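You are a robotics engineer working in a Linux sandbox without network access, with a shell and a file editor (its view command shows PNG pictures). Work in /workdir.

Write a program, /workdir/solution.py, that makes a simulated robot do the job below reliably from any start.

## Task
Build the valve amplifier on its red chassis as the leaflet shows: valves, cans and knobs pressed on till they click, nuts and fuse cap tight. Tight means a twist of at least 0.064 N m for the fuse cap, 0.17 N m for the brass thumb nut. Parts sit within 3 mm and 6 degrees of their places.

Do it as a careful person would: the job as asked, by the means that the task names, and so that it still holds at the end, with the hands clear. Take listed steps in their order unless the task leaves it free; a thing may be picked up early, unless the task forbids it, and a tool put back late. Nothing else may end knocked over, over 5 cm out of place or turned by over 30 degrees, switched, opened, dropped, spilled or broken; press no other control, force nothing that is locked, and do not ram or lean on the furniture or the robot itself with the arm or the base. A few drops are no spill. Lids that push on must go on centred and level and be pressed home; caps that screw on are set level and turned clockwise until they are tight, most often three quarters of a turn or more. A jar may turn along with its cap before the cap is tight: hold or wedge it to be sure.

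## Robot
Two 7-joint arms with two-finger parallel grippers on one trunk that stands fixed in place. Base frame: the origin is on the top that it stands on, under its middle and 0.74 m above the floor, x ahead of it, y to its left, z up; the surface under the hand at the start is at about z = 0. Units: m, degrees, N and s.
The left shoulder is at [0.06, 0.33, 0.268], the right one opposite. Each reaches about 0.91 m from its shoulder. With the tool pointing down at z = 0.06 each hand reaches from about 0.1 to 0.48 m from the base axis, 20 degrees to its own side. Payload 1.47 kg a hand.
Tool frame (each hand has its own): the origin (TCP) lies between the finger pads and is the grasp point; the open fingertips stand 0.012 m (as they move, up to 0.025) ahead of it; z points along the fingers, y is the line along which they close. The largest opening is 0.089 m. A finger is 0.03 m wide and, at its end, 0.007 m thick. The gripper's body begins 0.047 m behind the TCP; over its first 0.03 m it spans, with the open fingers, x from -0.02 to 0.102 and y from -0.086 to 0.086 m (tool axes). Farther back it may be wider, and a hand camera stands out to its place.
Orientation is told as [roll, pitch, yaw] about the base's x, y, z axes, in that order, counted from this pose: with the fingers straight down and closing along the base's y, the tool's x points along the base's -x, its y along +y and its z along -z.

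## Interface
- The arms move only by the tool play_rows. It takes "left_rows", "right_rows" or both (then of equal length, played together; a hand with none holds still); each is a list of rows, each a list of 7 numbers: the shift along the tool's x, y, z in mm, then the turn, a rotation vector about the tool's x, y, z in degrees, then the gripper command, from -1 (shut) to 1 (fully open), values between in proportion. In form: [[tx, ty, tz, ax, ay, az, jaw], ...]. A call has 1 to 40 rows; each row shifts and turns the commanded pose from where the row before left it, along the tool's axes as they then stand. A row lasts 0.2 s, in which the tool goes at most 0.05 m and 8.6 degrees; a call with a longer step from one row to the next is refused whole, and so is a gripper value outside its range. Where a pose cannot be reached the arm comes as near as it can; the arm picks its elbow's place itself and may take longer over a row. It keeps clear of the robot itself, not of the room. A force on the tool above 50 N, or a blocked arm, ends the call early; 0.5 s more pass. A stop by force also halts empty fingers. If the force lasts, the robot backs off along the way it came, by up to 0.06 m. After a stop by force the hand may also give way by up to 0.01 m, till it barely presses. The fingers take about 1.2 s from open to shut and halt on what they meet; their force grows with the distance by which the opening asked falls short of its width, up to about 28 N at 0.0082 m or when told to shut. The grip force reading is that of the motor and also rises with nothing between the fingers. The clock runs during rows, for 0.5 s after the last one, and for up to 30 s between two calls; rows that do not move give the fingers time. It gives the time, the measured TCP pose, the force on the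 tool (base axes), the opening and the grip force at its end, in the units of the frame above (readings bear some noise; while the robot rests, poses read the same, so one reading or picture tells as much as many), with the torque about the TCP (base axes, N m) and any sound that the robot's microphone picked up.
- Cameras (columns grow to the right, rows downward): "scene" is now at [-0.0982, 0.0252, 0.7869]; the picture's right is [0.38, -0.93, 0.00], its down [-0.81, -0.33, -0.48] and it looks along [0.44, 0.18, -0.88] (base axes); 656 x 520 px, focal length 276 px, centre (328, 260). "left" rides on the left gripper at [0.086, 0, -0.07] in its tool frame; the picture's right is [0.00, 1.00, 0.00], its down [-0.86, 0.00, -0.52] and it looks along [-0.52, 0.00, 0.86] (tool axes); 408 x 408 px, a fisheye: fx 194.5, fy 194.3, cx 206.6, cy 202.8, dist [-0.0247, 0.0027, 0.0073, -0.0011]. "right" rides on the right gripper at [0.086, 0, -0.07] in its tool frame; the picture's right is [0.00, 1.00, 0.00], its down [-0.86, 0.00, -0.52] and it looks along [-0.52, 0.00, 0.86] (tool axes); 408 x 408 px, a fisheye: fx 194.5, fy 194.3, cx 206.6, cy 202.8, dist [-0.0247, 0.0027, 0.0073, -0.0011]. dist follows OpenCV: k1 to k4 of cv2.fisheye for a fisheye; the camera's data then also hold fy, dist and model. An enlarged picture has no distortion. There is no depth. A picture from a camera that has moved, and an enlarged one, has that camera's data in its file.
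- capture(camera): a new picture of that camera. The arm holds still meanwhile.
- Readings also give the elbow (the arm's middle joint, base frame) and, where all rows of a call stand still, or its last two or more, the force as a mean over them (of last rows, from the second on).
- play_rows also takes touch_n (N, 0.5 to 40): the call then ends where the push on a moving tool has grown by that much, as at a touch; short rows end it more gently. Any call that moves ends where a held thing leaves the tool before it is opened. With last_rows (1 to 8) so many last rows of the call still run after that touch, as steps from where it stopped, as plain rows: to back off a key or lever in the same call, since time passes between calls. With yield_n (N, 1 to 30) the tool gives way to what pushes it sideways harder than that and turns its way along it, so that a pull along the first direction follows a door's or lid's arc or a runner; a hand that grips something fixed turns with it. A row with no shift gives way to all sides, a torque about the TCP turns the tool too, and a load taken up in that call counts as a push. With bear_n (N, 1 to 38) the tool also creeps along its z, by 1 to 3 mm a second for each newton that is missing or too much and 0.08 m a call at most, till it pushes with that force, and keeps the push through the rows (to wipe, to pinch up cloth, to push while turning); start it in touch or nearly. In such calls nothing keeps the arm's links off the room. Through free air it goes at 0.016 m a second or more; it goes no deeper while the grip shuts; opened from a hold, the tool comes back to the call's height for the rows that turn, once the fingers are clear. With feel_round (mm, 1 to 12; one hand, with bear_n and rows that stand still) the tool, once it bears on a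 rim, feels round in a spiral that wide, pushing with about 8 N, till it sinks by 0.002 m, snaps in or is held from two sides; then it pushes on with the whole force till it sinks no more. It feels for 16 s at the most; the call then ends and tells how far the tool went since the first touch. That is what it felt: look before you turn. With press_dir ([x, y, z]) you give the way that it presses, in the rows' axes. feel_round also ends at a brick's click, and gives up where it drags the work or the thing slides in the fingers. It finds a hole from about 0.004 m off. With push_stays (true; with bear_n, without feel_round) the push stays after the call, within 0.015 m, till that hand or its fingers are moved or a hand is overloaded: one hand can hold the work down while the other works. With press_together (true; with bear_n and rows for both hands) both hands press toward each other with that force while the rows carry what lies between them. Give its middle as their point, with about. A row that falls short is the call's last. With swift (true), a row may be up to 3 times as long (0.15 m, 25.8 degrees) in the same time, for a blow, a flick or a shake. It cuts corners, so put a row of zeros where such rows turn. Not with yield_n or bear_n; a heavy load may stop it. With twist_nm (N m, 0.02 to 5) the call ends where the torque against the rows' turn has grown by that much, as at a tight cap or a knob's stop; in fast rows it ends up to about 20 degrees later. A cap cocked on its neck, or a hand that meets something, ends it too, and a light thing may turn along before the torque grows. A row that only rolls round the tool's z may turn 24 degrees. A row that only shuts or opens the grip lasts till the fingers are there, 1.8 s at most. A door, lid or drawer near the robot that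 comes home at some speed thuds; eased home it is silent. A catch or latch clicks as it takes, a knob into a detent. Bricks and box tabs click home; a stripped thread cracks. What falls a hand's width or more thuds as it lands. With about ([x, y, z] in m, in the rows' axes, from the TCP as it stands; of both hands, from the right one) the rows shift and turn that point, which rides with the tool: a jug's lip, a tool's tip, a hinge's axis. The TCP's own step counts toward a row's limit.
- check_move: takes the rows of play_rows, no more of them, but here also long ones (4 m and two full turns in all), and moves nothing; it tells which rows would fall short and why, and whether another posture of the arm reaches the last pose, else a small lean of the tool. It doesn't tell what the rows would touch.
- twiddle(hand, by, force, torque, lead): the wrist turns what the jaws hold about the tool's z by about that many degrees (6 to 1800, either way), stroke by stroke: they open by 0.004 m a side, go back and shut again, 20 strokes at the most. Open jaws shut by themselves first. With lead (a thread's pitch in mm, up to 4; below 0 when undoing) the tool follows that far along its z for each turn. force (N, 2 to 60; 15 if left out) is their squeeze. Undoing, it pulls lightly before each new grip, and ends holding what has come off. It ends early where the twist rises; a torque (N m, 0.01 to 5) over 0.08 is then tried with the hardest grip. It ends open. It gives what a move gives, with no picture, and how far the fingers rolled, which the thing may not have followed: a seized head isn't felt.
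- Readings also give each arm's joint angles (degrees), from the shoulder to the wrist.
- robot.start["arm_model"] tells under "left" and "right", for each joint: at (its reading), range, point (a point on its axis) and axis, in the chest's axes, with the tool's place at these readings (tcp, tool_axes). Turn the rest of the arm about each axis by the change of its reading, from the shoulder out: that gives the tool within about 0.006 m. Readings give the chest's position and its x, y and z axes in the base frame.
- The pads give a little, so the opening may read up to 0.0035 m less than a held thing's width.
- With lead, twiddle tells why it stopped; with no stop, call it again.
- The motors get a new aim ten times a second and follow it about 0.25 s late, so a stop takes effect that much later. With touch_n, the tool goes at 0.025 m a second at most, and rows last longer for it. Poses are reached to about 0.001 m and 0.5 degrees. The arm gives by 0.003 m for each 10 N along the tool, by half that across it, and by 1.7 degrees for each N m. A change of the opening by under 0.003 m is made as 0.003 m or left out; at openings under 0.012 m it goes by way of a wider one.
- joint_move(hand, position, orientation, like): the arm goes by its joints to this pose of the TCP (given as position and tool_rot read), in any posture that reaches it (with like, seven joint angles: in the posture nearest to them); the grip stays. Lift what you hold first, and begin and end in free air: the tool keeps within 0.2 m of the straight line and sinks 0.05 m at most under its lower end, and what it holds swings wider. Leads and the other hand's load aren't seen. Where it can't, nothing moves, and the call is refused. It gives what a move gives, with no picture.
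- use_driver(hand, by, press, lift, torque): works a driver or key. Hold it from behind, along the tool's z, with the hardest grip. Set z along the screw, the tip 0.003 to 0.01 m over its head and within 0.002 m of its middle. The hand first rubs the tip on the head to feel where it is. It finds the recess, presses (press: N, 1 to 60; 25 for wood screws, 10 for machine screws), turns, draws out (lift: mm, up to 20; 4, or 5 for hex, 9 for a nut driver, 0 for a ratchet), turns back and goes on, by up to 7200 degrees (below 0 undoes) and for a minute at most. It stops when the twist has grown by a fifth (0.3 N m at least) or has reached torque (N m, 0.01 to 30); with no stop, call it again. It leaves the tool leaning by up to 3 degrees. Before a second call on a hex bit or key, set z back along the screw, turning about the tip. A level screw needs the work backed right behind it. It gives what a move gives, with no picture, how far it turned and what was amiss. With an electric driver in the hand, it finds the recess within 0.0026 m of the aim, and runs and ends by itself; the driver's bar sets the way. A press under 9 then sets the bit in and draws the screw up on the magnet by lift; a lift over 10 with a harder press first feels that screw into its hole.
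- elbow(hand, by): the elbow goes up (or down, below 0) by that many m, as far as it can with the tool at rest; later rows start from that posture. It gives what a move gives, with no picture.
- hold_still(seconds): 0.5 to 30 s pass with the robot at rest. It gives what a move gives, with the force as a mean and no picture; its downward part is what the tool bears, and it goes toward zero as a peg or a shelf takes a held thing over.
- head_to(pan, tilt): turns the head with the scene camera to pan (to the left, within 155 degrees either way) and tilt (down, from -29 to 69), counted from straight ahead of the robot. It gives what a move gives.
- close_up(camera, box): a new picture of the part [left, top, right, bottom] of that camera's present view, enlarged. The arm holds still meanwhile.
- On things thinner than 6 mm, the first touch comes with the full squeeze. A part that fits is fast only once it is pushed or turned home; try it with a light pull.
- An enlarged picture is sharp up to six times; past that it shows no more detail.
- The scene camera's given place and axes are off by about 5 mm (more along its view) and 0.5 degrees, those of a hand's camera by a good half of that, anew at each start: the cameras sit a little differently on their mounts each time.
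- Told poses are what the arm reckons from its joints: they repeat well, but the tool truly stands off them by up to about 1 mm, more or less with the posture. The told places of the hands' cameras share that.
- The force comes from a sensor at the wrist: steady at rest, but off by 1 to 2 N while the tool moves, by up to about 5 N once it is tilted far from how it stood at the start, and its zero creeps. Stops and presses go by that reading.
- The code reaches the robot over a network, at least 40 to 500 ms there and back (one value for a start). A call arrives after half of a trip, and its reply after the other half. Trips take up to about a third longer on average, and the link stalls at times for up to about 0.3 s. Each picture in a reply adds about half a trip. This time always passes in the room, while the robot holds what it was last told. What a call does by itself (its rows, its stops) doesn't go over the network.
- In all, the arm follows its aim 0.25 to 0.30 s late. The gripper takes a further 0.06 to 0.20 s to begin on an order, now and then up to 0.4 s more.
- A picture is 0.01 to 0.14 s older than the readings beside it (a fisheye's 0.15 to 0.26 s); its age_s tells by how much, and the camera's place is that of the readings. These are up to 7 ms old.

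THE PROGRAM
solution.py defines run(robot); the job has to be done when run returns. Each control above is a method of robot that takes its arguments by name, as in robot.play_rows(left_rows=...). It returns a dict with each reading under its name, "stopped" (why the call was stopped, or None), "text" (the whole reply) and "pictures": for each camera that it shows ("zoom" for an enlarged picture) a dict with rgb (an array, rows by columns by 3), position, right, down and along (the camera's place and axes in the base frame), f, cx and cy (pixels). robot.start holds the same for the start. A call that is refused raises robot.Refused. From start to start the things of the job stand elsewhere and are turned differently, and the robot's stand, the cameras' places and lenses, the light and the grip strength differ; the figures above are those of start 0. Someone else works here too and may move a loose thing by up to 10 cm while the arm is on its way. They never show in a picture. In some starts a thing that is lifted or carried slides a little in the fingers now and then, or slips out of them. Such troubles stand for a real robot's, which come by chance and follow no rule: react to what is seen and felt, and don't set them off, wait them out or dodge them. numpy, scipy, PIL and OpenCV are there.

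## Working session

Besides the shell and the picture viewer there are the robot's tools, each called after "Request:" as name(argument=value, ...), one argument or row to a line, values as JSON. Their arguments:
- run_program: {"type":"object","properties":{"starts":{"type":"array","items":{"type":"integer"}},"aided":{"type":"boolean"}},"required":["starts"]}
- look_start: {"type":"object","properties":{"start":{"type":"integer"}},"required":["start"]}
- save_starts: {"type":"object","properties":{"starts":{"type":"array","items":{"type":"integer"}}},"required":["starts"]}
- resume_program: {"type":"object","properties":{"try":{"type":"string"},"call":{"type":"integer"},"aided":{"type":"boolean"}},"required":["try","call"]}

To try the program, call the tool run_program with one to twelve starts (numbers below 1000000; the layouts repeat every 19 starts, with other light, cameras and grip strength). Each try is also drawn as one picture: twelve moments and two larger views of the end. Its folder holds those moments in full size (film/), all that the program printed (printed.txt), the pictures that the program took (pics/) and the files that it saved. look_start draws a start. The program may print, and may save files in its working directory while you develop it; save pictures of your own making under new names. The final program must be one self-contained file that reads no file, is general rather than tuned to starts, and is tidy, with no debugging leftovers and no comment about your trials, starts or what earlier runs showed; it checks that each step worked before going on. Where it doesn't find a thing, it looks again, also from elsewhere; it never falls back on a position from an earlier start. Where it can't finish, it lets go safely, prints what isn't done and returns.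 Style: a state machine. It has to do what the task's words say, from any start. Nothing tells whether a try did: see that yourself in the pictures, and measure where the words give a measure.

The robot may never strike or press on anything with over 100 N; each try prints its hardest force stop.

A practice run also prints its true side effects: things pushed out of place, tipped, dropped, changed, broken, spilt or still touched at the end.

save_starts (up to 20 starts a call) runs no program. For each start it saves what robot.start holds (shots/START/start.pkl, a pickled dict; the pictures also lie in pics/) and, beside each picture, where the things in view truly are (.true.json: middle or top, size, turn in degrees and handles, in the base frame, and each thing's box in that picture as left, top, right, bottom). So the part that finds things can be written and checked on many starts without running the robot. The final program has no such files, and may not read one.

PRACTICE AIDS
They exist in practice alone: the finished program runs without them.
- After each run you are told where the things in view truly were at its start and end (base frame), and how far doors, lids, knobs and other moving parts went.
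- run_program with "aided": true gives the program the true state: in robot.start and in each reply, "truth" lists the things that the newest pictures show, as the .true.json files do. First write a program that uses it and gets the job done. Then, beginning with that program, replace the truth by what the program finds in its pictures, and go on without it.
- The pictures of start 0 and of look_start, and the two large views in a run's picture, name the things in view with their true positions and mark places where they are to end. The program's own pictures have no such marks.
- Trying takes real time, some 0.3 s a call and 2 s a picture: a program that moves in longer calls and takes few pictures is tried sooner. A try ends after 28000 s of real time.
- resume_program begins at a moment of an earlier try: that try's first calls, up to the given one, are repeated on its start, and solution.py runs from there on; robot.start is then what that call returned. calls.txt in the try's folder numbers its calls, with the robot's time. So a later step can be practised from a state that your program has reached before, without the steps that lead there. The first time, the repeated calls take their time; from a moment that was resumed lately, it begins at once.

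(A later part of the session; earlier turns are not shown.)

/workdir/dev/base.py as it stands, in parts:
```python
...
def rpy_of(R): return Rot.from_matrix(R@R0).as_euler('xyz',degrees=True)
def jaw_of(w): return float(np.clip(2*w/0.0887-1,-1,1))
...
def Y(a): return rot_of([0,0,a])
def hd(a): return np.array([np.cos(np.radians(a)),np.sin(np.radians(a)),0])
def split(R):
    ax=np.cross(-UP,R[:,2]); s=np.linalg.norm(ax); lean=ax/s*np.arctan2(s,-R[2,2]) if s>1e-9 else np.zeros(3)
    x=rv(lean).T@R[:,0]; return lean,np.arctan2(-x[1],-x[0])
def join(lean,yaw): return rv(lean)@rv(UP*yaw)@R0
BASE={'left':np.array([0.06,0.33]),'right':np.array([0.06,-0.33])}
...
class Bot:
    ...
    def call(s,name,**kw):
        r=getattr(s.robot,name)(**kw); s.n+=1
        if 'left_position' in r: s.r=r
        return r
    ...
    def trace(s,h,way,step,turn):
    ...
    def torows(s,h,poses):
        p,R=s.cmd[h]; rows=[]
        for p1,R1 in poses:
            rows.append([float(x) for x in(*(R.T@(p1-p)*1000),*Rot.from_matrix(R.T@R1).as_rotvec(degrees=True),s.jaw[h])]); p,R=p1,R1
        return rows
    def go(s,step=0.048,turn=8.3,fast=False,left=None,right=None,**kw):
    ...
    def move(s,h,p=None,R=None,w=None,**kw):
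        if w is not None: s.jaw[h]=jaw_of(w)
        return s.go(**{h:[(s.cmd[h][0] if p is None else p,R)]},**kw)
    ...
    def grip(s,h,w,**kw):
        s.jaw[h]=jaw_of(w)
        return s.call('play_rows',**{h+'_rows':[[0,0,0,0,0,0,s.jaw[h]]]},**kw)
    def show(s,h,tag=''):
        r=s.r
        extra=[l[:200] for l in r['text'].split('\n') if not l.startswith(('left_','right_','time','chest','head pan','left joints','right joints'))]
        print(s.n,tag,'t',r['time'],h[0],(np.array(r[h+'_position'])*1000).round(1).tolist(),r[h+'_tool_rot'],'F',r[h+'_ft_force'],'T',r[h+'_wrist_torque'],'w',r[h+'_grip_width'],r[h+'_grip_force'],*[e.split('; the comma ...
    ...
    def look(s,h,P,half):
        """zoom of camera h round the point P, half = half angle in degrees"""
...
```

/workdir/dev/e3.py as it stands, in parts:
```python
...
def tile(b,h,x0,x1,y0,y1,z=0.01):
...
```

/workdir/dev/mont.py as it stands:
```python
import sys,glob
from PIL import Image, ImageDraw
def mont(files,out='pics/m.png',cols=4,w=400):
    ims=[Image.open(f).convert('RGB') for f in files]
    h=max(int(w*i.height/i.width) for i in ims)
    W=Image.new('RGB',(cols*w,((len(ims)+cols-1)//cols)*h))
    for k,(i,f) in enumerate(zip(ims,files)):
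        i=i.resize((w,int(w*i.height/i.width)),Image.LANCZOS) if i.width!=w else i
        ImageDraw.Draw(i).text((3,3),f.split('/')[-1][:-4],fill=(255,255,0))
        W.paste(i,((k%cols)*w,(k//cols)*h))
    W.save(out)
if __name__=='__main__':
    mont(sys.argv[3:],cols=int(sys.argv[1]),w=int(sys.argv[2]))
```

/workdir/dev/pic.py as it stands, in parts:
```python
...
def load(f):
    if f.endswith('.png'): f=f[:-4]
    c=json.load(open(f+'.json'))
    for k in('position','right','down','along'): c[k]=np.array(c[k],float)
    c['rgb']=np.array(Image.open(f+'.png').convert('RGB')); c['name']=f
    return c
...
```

View /workdir/pics/m.png

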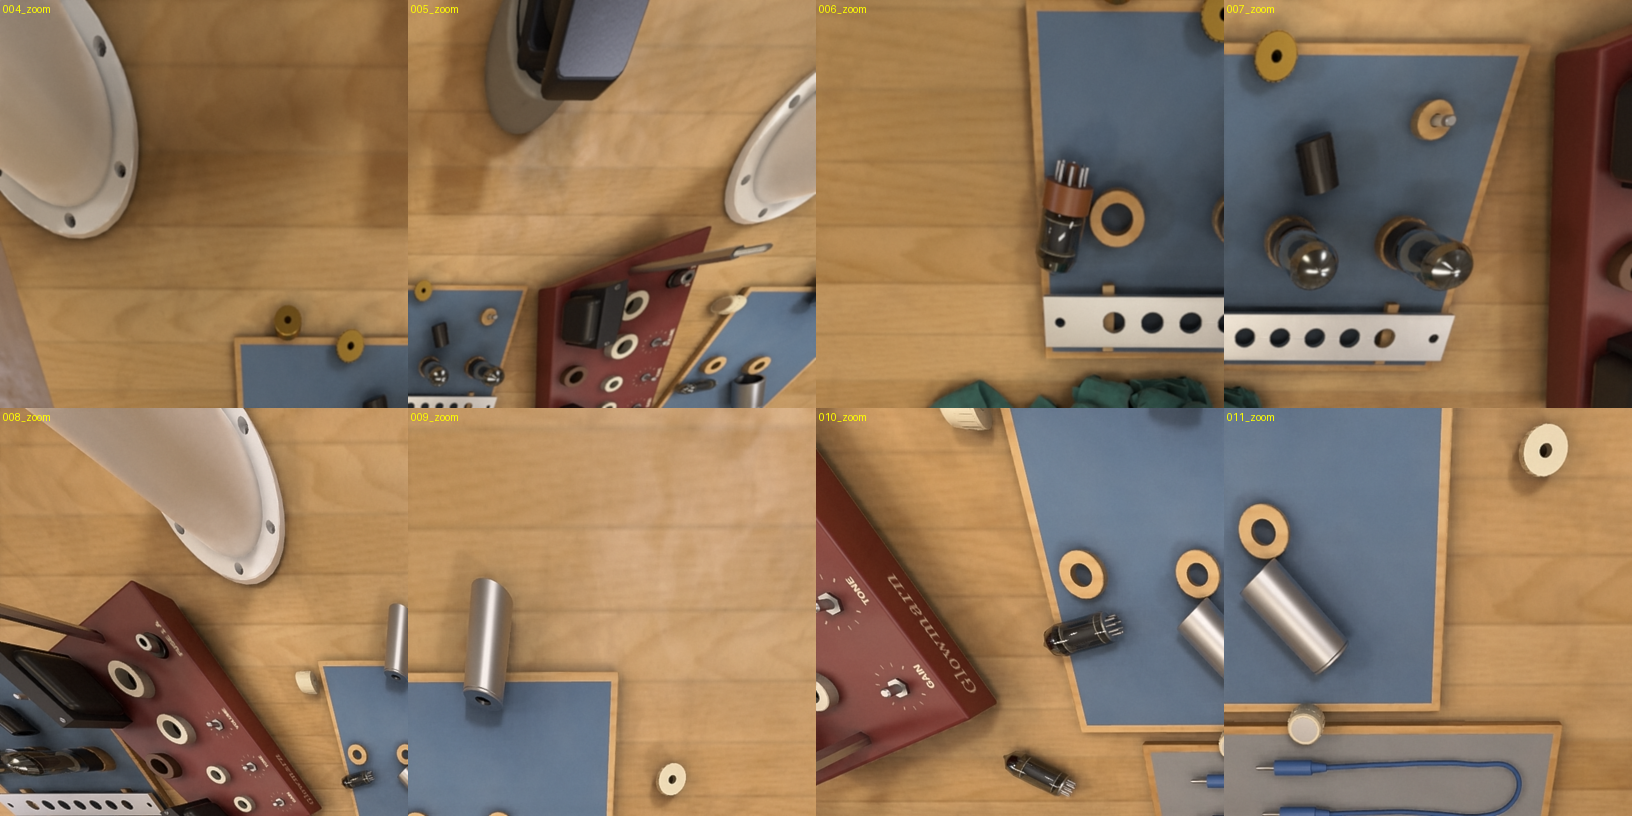

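```bash
cd /workdir; python3 dev/mont.py 4 408 $(ls runs/006_start0/pics/*zoom.png | sed -n 10,20p); cp pics/m.png pics/m1.png;  python3 dev/mont.py 5 330 $(ls runs/007_start5/pics/*zoom.png | head -20); ls runs/007_start5/pics/*zoom.png | wc -l
```

```text
8
```

View /workdir/pics/m1.png

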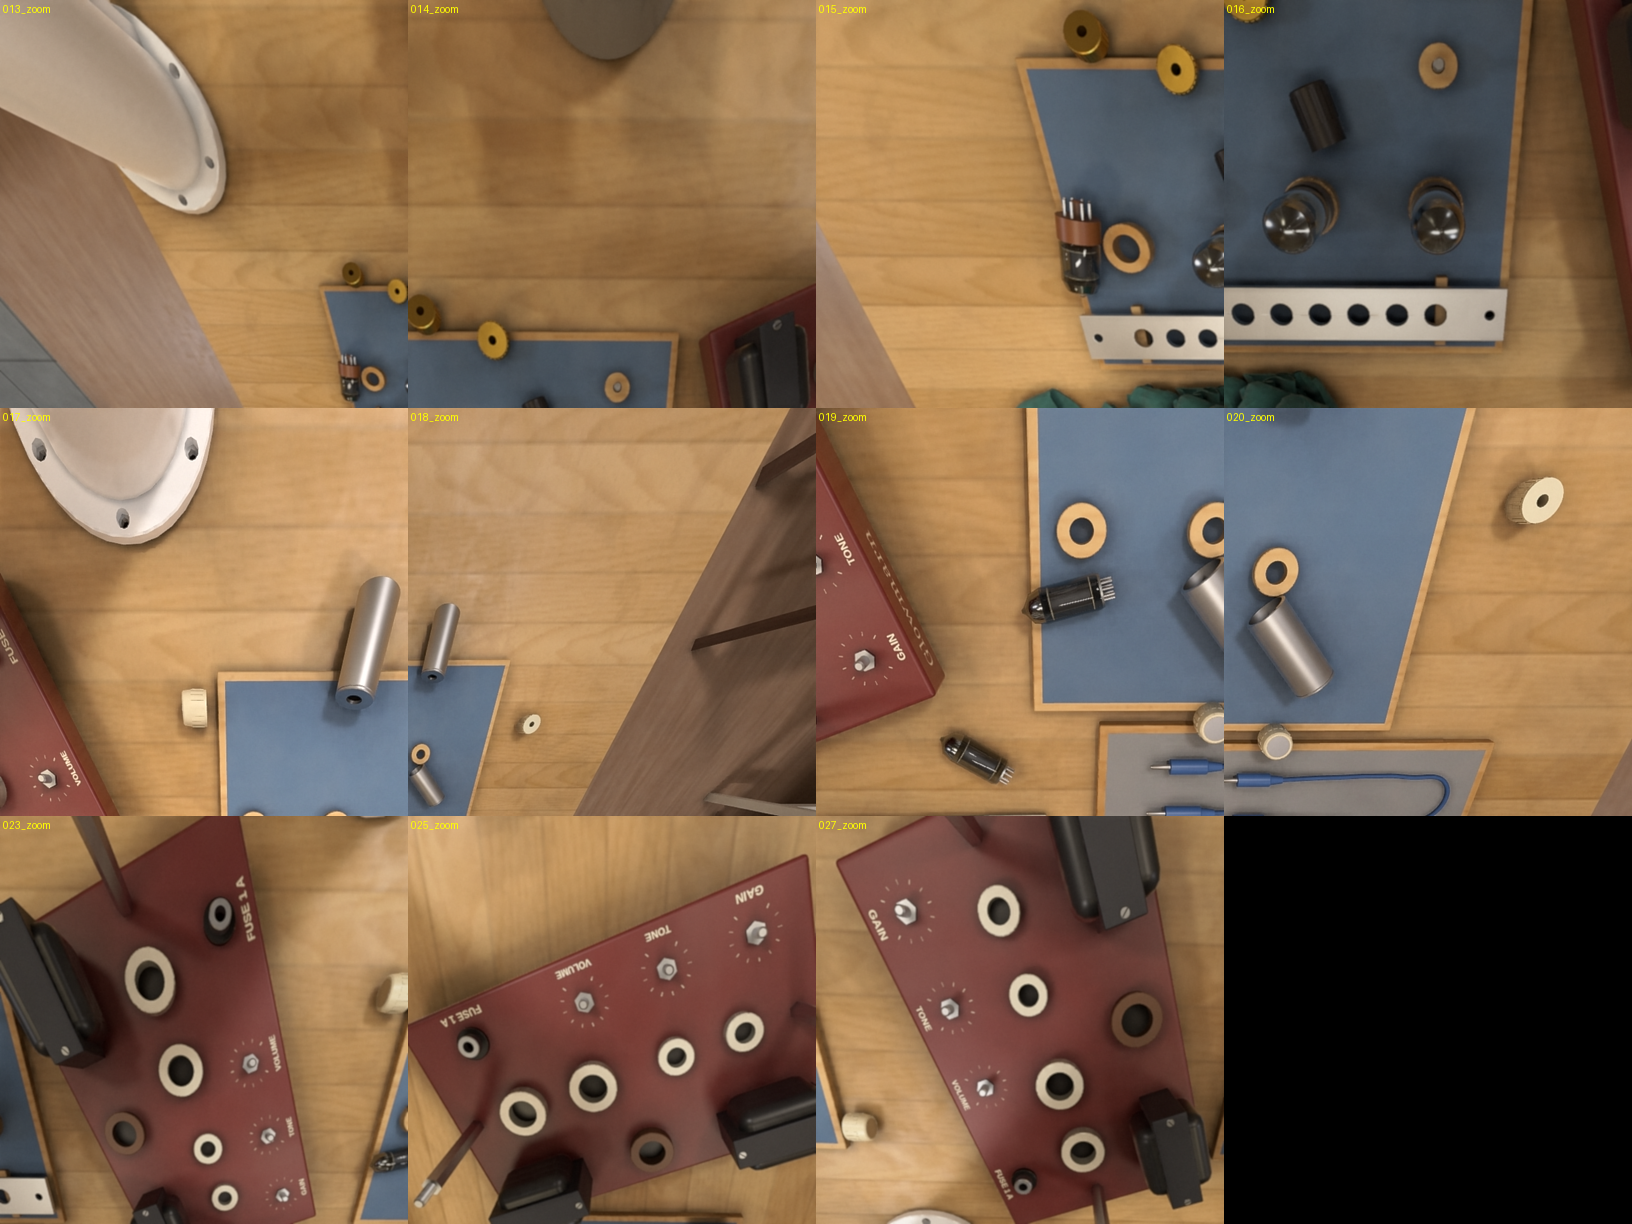

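View /workdir/pics/m.png

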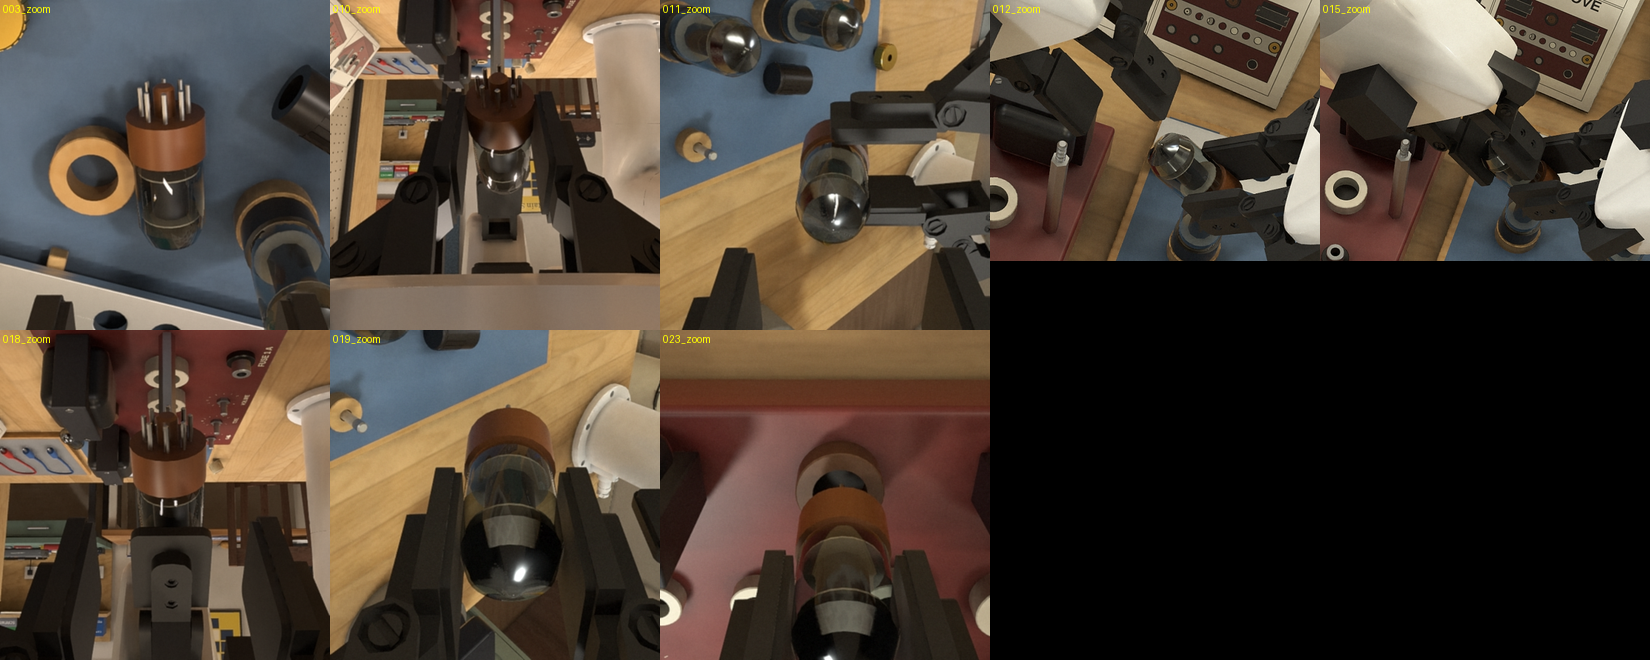

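```bash
cd /workdir; python3 -c "
import pickle,numpy as np,json
s=pickle.load(open('shots/0/start.pkl','rb'))
print([k for k in s])
print(s['text'][:1500])
for h in('left','right'):
    m=s['arm_model'][h]
    print(h,{k:v for k,v in m.items() if k!='joints'})
    for j in m.get('joints',[]): print(j)
for S in range(0,19,3):
    s=pickle.load(open(f'shots/{S}/start.pkl','rb')); print(S,s['chest position'],s['left_position'],s['right_position'],s['left_joint angles'],s['right_joint angles'],s['head pan, tilt'])
"
```

```text
['stopped', 'text', 'time', 'left_position', 'left_tool_rot', 'left_ft_force', 'left_wrist_torque', 'left_grip_width', 'left_grip_force', 'left_joint angles', 'left_elbow', 'right_position', 'right_tool_rot', 'right_ft_force', 'right_wrist_torque', 'right_grip_width', 'right_grip_force', 'right_joint angles', 'right_elbow', 'chest position', 'chest axes', 'head pan, tilt', 'pictures', 'arm_model']
time: 0.0
left_position: [0.3788, 0.4916, 0.3482]
left_tool_rot: [0.0, 0.0, 0.0]
left_ft_force: [0.0, 0.0, 0.0]
left_wrist_torque: [0.0, 0.0, 0.0]
left_grip_width: 0.0887
left_grip_force: 0.1
left_joint angles: [-40.4, -23.8, 10.6, 119.9, 4.3, 83.5, 148.8]
left_elbow: [0.012, 0.277, 0.5571]
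right_position: [0.4548, 0.086, 0.2854]
right_tool_rot: [0.0, 0.0, -0.1]
right_ft_force: [0.0, 0.0, 0.0]
right_wrist_torque: [0.0, 0.0, 0.0]
right_grip_width: 0.0887
right_grip_force: 0.1
right_joint angles: [43.4, 19.3, 3.8, 82.6, -1.2, 78.1, -132.6]
right_elbow: [0.164, -0.227, 0.527]
chest position: [-0.0001, -0.0001, 0.2679]
chest axes: [[1.0, -0.0002, 0.0], [0.0002, 1.0, 0.0], [0.0, 0.0, 1.0]]
head pan, tilt: [22.2, 61.4]
left {'at': [-40.36, -23.8, 10.56, 119.93, 4.27, 83.51, 148.81], 'range': [[-175.0, 175.0], [-116.0, 118.0], [-175.0, 175.0], [-3.0, 181.0], [-175.0, 175.0], [-95.0, 178.0], [-175.0, 175.0]], 'point': [[0.06, 0.33, 0.0], [0.06, 0.33, 0.0], [-0.0301, 0.2534, 0.2681], [0.0121, 0.2767, 0.2889], [0.3138, 0.4523, 0.3272], [0.3138, 0.4523, 0.3272], [0.3788, 0.4917, 0.2302]], 'axis': [[0.0, 0.0, -1.0], [-0.6476, 0.762, 0.0], [0.3076, 0.2614, -0.9149], [-0.5088, 0.8577, 0.074], [-0.8503, -0.5142, 0.1126], [-0.5174, 0.8557, 0.0], [-0.0003, -0.0002, 1.0]], 'slides': [False, False, False, False, False, False, False], 'tcp': [0.3789, 0.4917, 0.0804], 'tool_axes': [[-1.0, 0.0005, -0.0003], [0.0005, 1.0, 0.0002], [0.0003, 0.0002, -1.0]]}
right {'at': [43.44, 19.34, 3.8, 82.62, -1.24, 78.08, -132.62], 'range': [[-175.0, 175.0], [-116.0, 118.0], [-175.0, 175.0], [-3.0, 181.0], [-175.0, 175.0], [-95.0, 178.0], [-175.0, 175.0]], 'point': [[0.06, -0.33, 0.0], [0.06, -0.33, 0.0], [0.1305, -0.2633, 0.2765], [0.164, -0.2268, 0.2592], [0.4034, 0.03, 0.2642], [0.4034, 0.03, 0.2642], [0.4549, 0.0859, 0.1672]], 'axis': [[0.0, 0.0, 1.0], [-0.6876, 0.7261, 0.0], [0.2405, 0.2277, 0.9436], [-0.7315, 0.6815, 0.022], [0.6637, 0.719, -0.2065], [-0.7347, 0.6784, 0.0008], [-0.0006, 0.0006, -1.0]], 'slides': [False, False, False, False, False, False, False], 'tcp': [0.4548, 0.086, 0.0174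], 'tool_axes': [[-1.0, 0.0018, 0.0006], [0.0018, 1.0, 0.0006], [-0.0006, 0.0006, -1.0]]}
0 [-0.0001, -0.0001, 0.2679] [0.3788, 0.4916, 0.3482] [0.4548, 0.086, 0.2854] [-40.4, -23.8, 10.6, 119.9, 4.3, 83.5, 148.8] [43.4, 19.3, 3.8, 82.6, -1.2, 78.1, -132.6] [22.2, 61.4]
3 [0.0001, -0.0002, 0.2679] [0.3846, 0.5257, 0.3739] [0.3888, 0.0464, 0.3464] [-60.1, -20.4, 23.0, 111.5, 7.9, 87.5, 141.3] [43.5, 4.4, 5.7, 92.3, -0.5, 83.3, -130.8] [13.7, 62.9]
6 [0.0, -0.0002, 0.2679] [0.0682, 0.7303, 0.376] [0.3886, 0.0484, 0.3602] [-86.3, -14.4, -2.1, 107.6, -0.5, 86.8, 91.7] [45.2, 5.1, 4.0, 89.2, -0.3, 85.8, -130.7] [24.2, 62.2]
9 [-0.0, 0.0001, 0.2681] [0.4101, 0.5063, 0.2825] [0.4596, 0.0542, 0.2669] [-55.3, -18.5, 25.0, 124.9, 8.1, 72.2, 146.1] [40.2, 15.3, 4.3, 91.2, -1.2, 73.5, -135.3] [22.0, 60.5]
12 [-0.0, -0.0, 0.2679] [0.1866, 0.7102, 0.2752] [0.462, 0.019, 0.2988] [-70.9, -14.8, -0.4, 124.6, -0.4, 70.2, 108.6] [29.9, 10.8, 12.4, 92.3, -2.3, 77.2, -137.4] [23.1, 64.3]
15 [0.0, 0.0002, 0.2681] [0.3266, 0.5024, 0.3761] [0.4552, 0.0814, 0.3059] [-56.1, -31.6, 15.9, 120.2, 8.5, 90.6, 137.7] [27.2, 20.1, 24.2, 80.1, -8.2, 81.5, -128.8] [17.8, 60.9]
18 [0.0001, 0.0001, 0.2679] [0.3969, 0.436, 0.3245] [0.386, 0.0667, 0.3241] [-50.9, -28.0, 26.1, 124.5, 12.1, 81.2, 150.4] [46.4, 6.8, 4.6, 93.1, -0.6, 80.2, -129.0] [12.4, 60.6]
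```

```bash
cd /workdir; cat > dev/k0.py <<'EOF'
import pickle,json,glob,numpy as np
S0={}
for S in range(19):
    th={}
    for f in glob.glob(f'shots/{S}/pics/*.true.json'):
        for t in json.load(open(f))['things']: th[(t['name'],tuple(t['centre']))]=t
    S0[S]=list(th.values())
BL=np.array([.06,.33]);BR=np.array([.06,-.33])
sites={'s1':(-80,-5),'s2':(-35,-5),'p1':(24.5,-5),'p2':(78,-5),'r':(0,56),'k1':(-99.5,-56.5),'k2':(-44.5,-56.5),'k3':(10.5,-56.5),'f':(90,-58.5),'nA':(-118,-5),'nB':(118,-5)}
for S,th in S0.items():
    c=[t for t in th if 'chassis' in t['name']][0]; a=np.radians(c['yaw']); R=np.array([[np.cos(a),-np.sin(a)],[np.sin(a),np.cos(a)]])
    out=[]
    for n,p in sites.items():
        P=c['centre'][:2]+R@np.array(p)*1e-3; l,r=np.linalg.norm(P-BL),np.linalg.norm(P-BR)
        if l<0.225 or r>0.68: out.append(f'{n}:L{l*1000:.0f}/R{r*1000:.0f}')
    near=[]
    for t in th:
        if 'chassis' in t['name']: continue
        P=np.array(t['centre'][:2]); d=min(np.linalg.norm(P-BL),np.linalg.norm(P-BR))
        if d<0.225: near.append(f"{t['name'].split()[-1 if 'valve' not in t['name'] else 0]}:{d*1000:.0f}/t{t['tilt']}")
    print(S,len(th),c['centre'][:2],c['yaw'],' '.join(out)); print('      near:',' '.join(near))
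EOF
python3 dev/k0.py
```

```text
0 16 [0.291, 0.206] -159.0 p2:L215/R536 k1:L306/R694 k3:L214/R619 f:L162/R572 nB:L201/R512
      near: can:209/t77 knob:158/t86 nut:215/t21
1 16 [0.285, 0.213] -90.0 s1:L223/R661 k1:L169/R664 k2:L183/R611 k3:L211/R559 nA:L220/R697
      near: can:222/t90 nut:208/t0
2 16 [0.297, 0.196] -3.0 s1:L207/R548 nA:L178/R540
      near: small:224/t90 cap:219/t90
3 16 [0.275, 0.225] -90.0 s1:L211/R669 s2:L221/R626 k1:L159/R673 k2:L170/R620 k3:L196/R567 nA:L210/R705
      near: cap:209/t90
4 16 [0.291, 0.204] 176.0 p2:L192/R566 f:L158/R616 nB:L160/R559
      near: knob:220/t0 knob:170/t0 nut:191/t24
5 16 [0.275, 0.225] -90.0 s1:L211/R669 s2:L221/R626 k1:L159/R673 k2:L170/R620 k3:L196/R567 nA:L210/R705
      near: knob:186/t0 nut:204/t0
6 16 [0.252, 0.224] -99.0 s1:L201/R664 s2:L205/R620 p1:L224/R561 k1:L152/R678 k2:L153/R623 k3:L172/R569 f:L221/R489 nA:L206/R702
      near: small:224/t90 can:194/t90 nut:214/t0
7 16 [0.306, 0.222] 5.0 s1:L205/R565 nA:L178/R552
      near: knob:144/t180
8 16 [0.311, 0.188] 174.0 p2:L216/R559 f:L183/R609 nB:L183/R552
      near: rectifier:162/t92 knob:202/t0
9 16 [0.275, 0.225] -90.0 s1:L211/R669 s2:L221/R626 k1:L159/R673 k2:L170/R620 k3:L196/R567 nA:L210/R705
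      near: 
10 16 [0.29, 0.231] -147.0 p2:L212/R547 k1:L283/R720 k3:L199/R632 f:L158/R574 nA:L328/R709 nB:L204/R517
      near: knob:223/t180 nut:206/t0
11 16 [0.275, 0.225] -90.0 s1:L211/R669 s2:L221/R626 k1:L159/R673 k2:L170/R620 k3:L196/R567 nA:L210/R705
      near: cap:217/t90 nut:219/t0
12 16 [0.275, 0.225] -90.0 s1:L211/R669 s2:L221/R626 k1:L159/R673 k2:L170/R620 k3:L196/R567 nA:L210/R705
      near: small:208/t90
13 16 [0.303, 0.228] 16.0 s1:L211/R557 nA:L191/R537 nB:L365/R686
      near: small:164/t90 knob:211/t0 nut:204/t0
14 16 [0.275, 0.225] -90.0 s1:L211/R669 s2:L221/R626 k1:L159/R673 k2:L170/R620 k3:L196/R567 nA:L210/R705
      near: small:186/t90 power:223/t91 knob:156/t0 cap:210/t90
15 16 [0.292, 0.208] 22.0 s1:L224/R528 r:L222/R627 nA:L211/R505
      near: can:199/t90 knob:211/t0 nut:190/t90
16 16 [0.284, 0.204] 176.0 p2:L187/R564 f:L151/R614 nB:L155/R558
      near: can:219/t90 knob:188/t180 nut:198/t90
17 16 [0.299, 0.256] -7.0 s1:L173/R612 s2:L217/R620 r:L247/R687 k1:L178/R558 nA:L137/R608
      near: can:113/t90 rectifier:215/t92
18 16 [0.296, 0.25] 178.0 p1:L224/R623 p2:L174/R609 k1:L338/R717 k2:L284/R695 f:L149/R658 nA:L363/R680 nB:L138/R601
      near: knob:207/t0 knob:182/t0 nut:213/t90
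```

```bash
cd /workdir; grep -h "fall short" runs/011_*/printed.txt | head -8 | cut -c1-600; cat > dev/kin.py <<'EOF'
class Arm:
    """Kinematics of one arm, from the robot's own description of it."""

    def __init__(self, model, chest, chest_axes):
        turn = np.array(chest_axes).T
        self.at = np.radians(model["at"])
        self.low, self.high = np.radians(model["range"]).T
        self.points = np.array(model["point"]) @ turn.T + chest
        self.axes = unit(np.array(model["axis"]) @ turn.T)
        self.tcp = turn @ model["tcp"] + chest
        u, _, vt = np.linalg.svd(turn @ np.array(model["tool_axes"]).T)
        self.tool = u @ vt
        self.shoulder = self.points[1]
        self.mirror = np.sign(self.axes[0, 2])

    def forward(self, q):
        """Tool position and axes, and every joint's point and axis, for rows of joint angles."""
        turn, shift = np.tile(np.eye(3), (len(q), 1, 1)), np.zeros((len(q), 3))
        points, axes = [], []
        for j in range(7):
            points.append(turn @ self.points[j] + shift)
            axes.append(turn @ self.axes[j])
            turn = turn @ rotation(self.axes[j] * (q[:, j, None] - self.at[j]))
            shift = points[-1] - turn @ self.points[j]
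        return turn @ self.tcp + shift, turn @ self.tool, np.stack(points, 1), np.stack(axes, 1)

    def solve(self, p, R):
        """Elbow-up joint angles for rows of tool poses, and how far each stays from the arm's limits."""
        wrist = p - 0.27 * R[:, :, 2] - self.shoulder
        q = np.zeros((len(p), 7))
        q[:, 0] = self.mirror * np.arctan2(wrist[:, 1], wrist[:, 0])
        span = np.clip(np.linalg.norm(wrist, axis=1), 0.2, 0.68)
        q[:, 1] = np.interp(span, [0.2, 0.45, 0.68], [-0.8, 0.0, 0.9])
        q[:, 3] = np.interp(span, [0.2, 0.45, 0.68], [2.8, 1.9, 0.6])
        q[:, 5] = np.pi - q[:, 3] - q[:, 1]
        free = [0, 1, 3, 4, 5, 6]
        for step in range(24):
            at, turn, points, axes = self.forward(q)
            if step == 0:
                roll = np.einsum("ni,nij->nj", R[:, :, 0], turn)
                q[:, 6] = np.arctan2(roll[:, 1], roll[:, 0]) * np.sign(self.axes[6] @ self.tool[:, 2])
                continue
            miss = np.c_[p - at, 0.2 * rotation_vector(R @ turn.transpose(0, 2, 1))]
            J = np.concatenate([np.cross(axes, at[:, None] - points), 0.2 * axes], 2)[:, free]
            change = np.linalg.solve(J @ J.transpose(0, 2, 1) + 1e-4 * np.eye(6), J @ miss[..., None])[..., 0]
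            q[:, free] += change / np.maximum(1, np.abs(change).max(1, keepdims=True) / 0.4)
        q = (q + np.pi) % (2 * np.pi) - np.pi
        q[:, 3] %= 2 * np.pi
        margin = np.minimum(q - self.low, self.high - q)
        return q, margin, np.linalg.norm(miss, axis=1)
EOF
cat > dev/k1.py <<'EOF'
import pickle,numpy as np,time
from scipy.spatial.transform import Rotation as Rot
exec(open('dev/base.py').read())
def unit(v): v=np.asarray(v,float); return v/np.linalg.norm(v,axis=-1,keepdims=True)
def rotation(v): return Rot.from_rotvec(v).as_matrix()
def rotation_vector(R): return Rot.from_matrix(R).as_rotvec()
exec(open('dev/kin.py').read())
s=pickle.load(open('shots/0/start.pkl','rb'))
A={h:Arm(s['arm_model'][h],np.array(s['chest position']),s['chest axes']) for h in BASE}
np.set_printoptions(precision=1,suppress=True,linewidth=150)
if __name__=='__main__':
  s2=pickle.load(open('shots/6/start.pkl','rb'))
  for h in A:
    p,R,P,_=A[h].forward(np.radians([s2[h+'_joint angles']])); print(p*1000,s2[h+'_position'],rpy_of(R[0]))
    for q in([0]*7,[0,0,0,90,0,90,0]):
      p,R,P,ax=A[h].forward(np.radians([q])); print(p*1000,P[0]*1000,R[0])
  for h in A:
   for z in (0.04,0.078,0.125,0.17,0.25):
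    r=np.array([.12,.16,.18,.2,.22,.25,.4,.6,.66,.68,.70,.71,.72,.73]); p=np.c_[0.06+r,r*0+BASE[h][1],r*0+z]
    t=time.time(); q,m,e=A[h].solve(p,np.tile(Y(-150),(len(r),1,1)))
    print(h,z,np.degrees(m.min(1)),(e*1000),round(time.time()-t,3))
   print(np.degrees(q))
EOF
python3 dev/k1.py
```

```text
left hand would fall short: row 19 (row 19: joint 4, 7 at its end (1 is at the shoulder); short by 0.011 m and 0.0 degrees; another posture of the arm reaches the last po
left hand would fall short: row 10, 11 (row 10: joint 2, 4 at its end (1 is at the shoulder); short by 0.03 m and 0.0 degrees; another posture of the arm reaches the last
left hand would fall short: row 10 (row 10: joint 2, 4 at its end (1 is at the shoulder); short by 0.031 m and 0.0 degrees; another posture of the arm reaches the last po
left hand would fall short: row 6, 7, 8, 9, 10 (row 6: the arm would meet the robot's body; short by 0.008 m and 0.0 degrees; no clear posture reaches the last pose from 
right (0.343, 0.333) -90 right hand would fall short: row 13 (row 13: the arm is stretched; short by 0.023 m and 2.0 degrees; another posture of the arm reaches the last pose)
right (0.398, 0.303) -90 right hand would fall short: row 12 (row 12: the arm is stretched; short by 0.019 m and 1.0 degrees; another posture of the arm reaches the last pose)
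right (0.218, 0.325) -90 right hand would fall short: row 16 (row 16: the arm would meet the robot's body; short by 0.024 m and 0.0 degrees; no clear posture reaches the last pose from here; it d
right (0.21, -0.268) -180 right hand would fall short: row 8 (row 8: joint 2, 4 at its end (1 is at the shoulder); short by 0.021 m and 0.0 degrees; another posture of the arm reaches the last pos
[[ 68.6 730.  376.2]] [0.0682, 0.7303, 0.376] [-0. -0. -0.]
[[ -41.1  330.  1150.2]] [[  60.   329.9  267.9]
 [  60.   329.9  267.9]
 [  60.   329.9  560.9]
 [ 112.5  329.9  560.9]
 [  34.8  329.9  903.4]
 [  34.8  329.9  903.4]
 [ -41.1  330.  1000.4]] [[-1. -0. -0.]
 [ 0. -1.  0.]
 [-0.  0.  1.]]
[[530.9 329.8 391.7]] [[ 60.  329.9 267.9]
 [ 60.  329.9 267.9]
 [ 60.  329.9 560.9]
 [112.5 329.9 560.9]
 [454.9 329.8 638.5]
 [454.9 329.8 638.5]
 [530.9 329.8 541.5]] [[ 1. -0.  0.]
 [-0. -1. -0.]
 [ 0.  0. -1.]]
[[388.9  47.9 359.8]] [0.3886, 0.0484, 0.3602] [-0.   0.1 -0.1]
[[ -41.1 -330.2 1150.3]] [[  59.8 -330.1  267.9]
 [  59.8 -330.1  267.9]
 [  59.8 -330.2  560.9]
 [ 112.3 -330.2  561. ]
 [  34.9 -330.2  903.5]
 [  34.9 -330.2  903.5]
 [ -41.1 -330.2 1000.5]] [[-1. -0.  0.]
 [ 0. -1. -0.]
 [ 0. -0.  1.]]
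[[ 530.8 -330.2  391.6]] [[  59.8 -330.1  267.9]
 [  59.8 -330.1  267.9]
 [  59.8 -330.2  560.9]
 [ 112.3 -330.2  561. ]
 [ 454.8 -330.2  638.4]
 [ 454.8 -330.2  638.4]
 [ 530.8 -330.2  541.4]] [[ 1. -0. -0.]
 [-0. -1.  0.]
 [-0. -0. -1.]]
left 0.04 [-21.9  -9.9  -5.7  -1.7   2.2   8.   37.4  79.9  68.1  63.2  57.1  50.2  39.4  29.3] [3.4 0.  0.  0.  0.  0.  0.  0.  0.  0.  0.  0.  0.  3.8] 0.005
left 0.078 [-13.4  -6.6  -3.1   0.5   4.1   9.5  38.4  83.6  71.3  66.1  56.   48.2  35.4  19.8] [0.  0.  0.  0.  0.  0.  0.  0.  0.  0.  0.  0.  0.  6.3] 0.005
left 0.125 [-4.2 -0.1  2.5  5.4  8.5 13.3 40.7 87.3 73.9 64.3 51.6 41.9 25.9 40.3] [ 0.   0.   0.   0.   0.   0.   0.   0.   0.   0.   0.   0.   2.2 12.4] 0.005
left 0.17 [ 4.1  7.2  9.2 11.6 14.1 18.4 44.2 90.1 69.5 59.  43.1 25.9 38.  16.2] [ 0.   0.   0.   0.   0.   0.   0.   0.   0.   0.   0.   1.6 11.3 21.8] 0.005
left 0.25 [19.2 21.3 22.7 24.5 26.5 29.9 53.  82.5 55.6 36.6 14.5 14.5 14.5 14.5] [ 0.   0.   0.   0.   0.   0.   0.   0.   0.   0.  16.1 24.  31.8 39.7] 0.005
[[ -0.  -81.1   0.  161.8   0.   99.3  30. ]
 [ -0.  -70.2   0.  159.7   0.   90.4  30. ]
 [ -0.  -64.7   0.  158.3   0.   86.5  30. ]
 [ -0.  -59.4   0.  156.5   0.   82.9  30. ]
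 [ -0.  -54.1   0.  154.5   0.   79.6  30. ]
 [ -0.  -46.6   0.  151.1   0.   75.5  30. ]
 [ -0.  -14.1   0.  128.    0.   66.1  30. ]
 [ -0.   25.4   0.   79.5  -0.   75.1  30. ]
 [ -0.   42.4   0.   52.6  -0.   85.1  30. ]
 [ -0.   53.3   0.   33.6  -0.   93.1  30. ]
 [ -0.   65.9   0.   11.5  -0.  101.9  30. ]
 [ -0.   66.2   0.   11.5  -0.  101.2  30. ]
 [ -0.   66.5   0.   11.5  -0.  100.6  30. ]
 [ -0.   66.8   0.   11.5  -0.   99.9  30. ]]
right 0.04 [-21.9  -9.9  -5.6  -1.6   2.3   8.   37.5  79.9  68.1  63.2  57.   50.2  39.3  29.3] [3.3 0.  0.  0.  0.  0.  0.  0.  0.  0.  0.  0.  0.  3.8] 0.005
right 0.078 [-13.3  -6.5  -3.    0.5   4.1   9.6  38.4  83.5  71.3  66.1  56.   48.2  35.4  19.7] [0.  0.  0.  0.  0.  0.  0.  0.  0.  0.  0.  0.  0.  6.3] 0.005
right 0.125 [-4.2 -0.   2.6  5.5  8.5 13.3 40.8 87.3 73.8 64.3 51.6 41.9 25.9 40.3] [ 0.   0.   0.   0.   0.   0.   0.   0.   0.   0.   0.   0.   2.2 12.4] 0.005
right 0.17 [ 4.2  7.2  9.3 11.6 14.2 18.4 44.2 90.1 69.5 59.  43.  25.9 37.9 16.2] [ 0.   0.   0.   0.   0.   0.   0.   0.   0.   0.   0.   1.6 11.3 21.8] 0.005
right 0.25 [19.2 21.3 22.8 24.5 26.5 29.9 53.  82.5 55.5 36.6 14.5 14.5 14.5 14.5] [ 0.   0.   0.   0.   0.   0.   0.   0.   0.   0.  16.1 24.  31.8 39.7] 0.005
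[[  0.1 -81.1   0.  161.8  -0.   99.3 -29.9]
 [  0.1 -70.1   0.  159.7  -0.   90.4 -29.9]
 [  0.1 -64.7   0.  158.2  -0.   86.5 -30. ]
 [  0.1 -59.3   0.  156.5  -0.   82.9 -30. ]
 [  0.1 -54.1   0.  154.5  -0.   79.6 -30. ]
 [  0.  -46.6   0.  151.1  -0.   75.5 -30. ]
 [  0.  -14.1   0.  128.   -0.   66.1 -30. ]
 [  0.   25.4   0.   79.5  -0.   75.1 -30. ]
 [  0.   42.4   0.   52.5  -0.   85.1 -30. ]
 [  0.   53.3   0.   33.6  -0.   93.1 -30. ]
 [  0.   65.9   0.   11.5  -0.  101.9 -30. ]
 [  0.   66.2   0.   11.5  -0.  101.2 -30. ]
 [  0.   66.5   0.   11.5  -0.  100.6 -30. ]
 [  0.   66.7   0.   11.5  -0.  100.  -30. ]]
```

```bash
cd /workdir; cat > dev/e6.py <<'EOF'
import re
def chk(b,h,way,w):
    b.jaw[h]=jaw_of(w)
    T=b.trace(h,way,0.05,25)
    t=b.call('check_move',**{h+'_rows':b.torows(h,T)})['text']
    if 'every row' in t: return 'ok'
    m=re.findall(r'short by ([\d.]+) m',t); why=re.findall(r'row \d+: ([^;]*);',t)
    return f"{why[0][-12:]}:{len(re.search(r'row ([0-9, ]+)',t).group(1).split(','))}/{m[-1]}" if m else t[:100]
def run(robot):
    b=Bot(robot); f=round(robot.start['pictures']['scene']['f']); print(f)
    b.scene=robot.start['pictures']['scene']
    if f in(339,262):
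        for az in ((90,40) if f==339 else (130,65)):
            P=np.r_[BASE['left']+0.33*hd(az)[:2],0.3]
            b.go(fast=True,left=[(P,Y(az-180+40))],right=[([0.33,0.2,0.25],Y(-90))]); b.show('left'); print(b.r['left_joint angles'])
            b.call('capture',camera='scene')
            for w in (0.033,):
                b.grip('right',w)
                for yaw in(-180,-135,-90,-45,-30,-15,0,15,30,45):
                    print(az,w,yaw,[chk(b,'right',[([x,0.3245,0.25],Y(yaw)),([x,0.3245,0.078],Y(yaw))],w) for x in(0.19,0.205,0.2185,0.235,0.25)])
        print(robot.check_move(right_rows=[[0,0,100,0,0,0,0],[0,-100,0,0,0,0,0],[-100,0,0,0,0,0,0]])['text'])
    elif f==325:
        b.go(fast=True,right=[([0.33,-0.3,0.3],Y(-130))])
        for site in((0.2185,0.3245),(0.212,0.331)):
          b.go(fast=True,left=[([0.33,0.40,0.25],Y(-90))]); b.grip('left',0.033)
          for yaw in(-150,-90,-45,-20,0): print(yaw,chk(b,'left',[([*site,0.25],Y(yaw)),([*site,0.078],Y(yaw))],0.033))
        for pan,tilt in((-60,30),(60,30),(0,20),(120,30),(-120,30)):
            b.call('head_to',pan=pan,tilt=tilt); b.call('capture',camera='scene')
    else:
        # gripper portraits: right hand looks at the left gripper
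        C=np.array([0.30,0.16,0.26])
        RA=axes(unit([0,0.5181,-0.8553])*-1,unit([0,0.8553,0.5181]))
        cam=np.array([0.30,-0.10,0.33])
        al=unit([0,1,0]); 
        RA=axes(np.array([0,-0.5181,0.8553])*-1,np.array([0,0.8553,-0.5181]))
        RA=axes(np.array([0,0,1.]),np.array([0,0.8553,-0.5181]))
        pA=cam-RA@np.array([0.086,0,-0.07])
        b.go(fast=True,right=[(pA,RA)],left=[(C+[0,0.04,0],Y(-180))]); b.show('right'); b.show('left')
        for yaw in(-180,-90,-270):
            b.move('left',C+[0,0.04,0],Y(yaw),fast=True)
            for w in(0.0887,0.033,0.012):
                b.grip('left',w); b.show('left')
                b.look('right',C+[0,0.04,0.06],24)
EOF
cat dev/base.py dev/x.py dev/e6.py > solution.py
```

```text
(no output)
```

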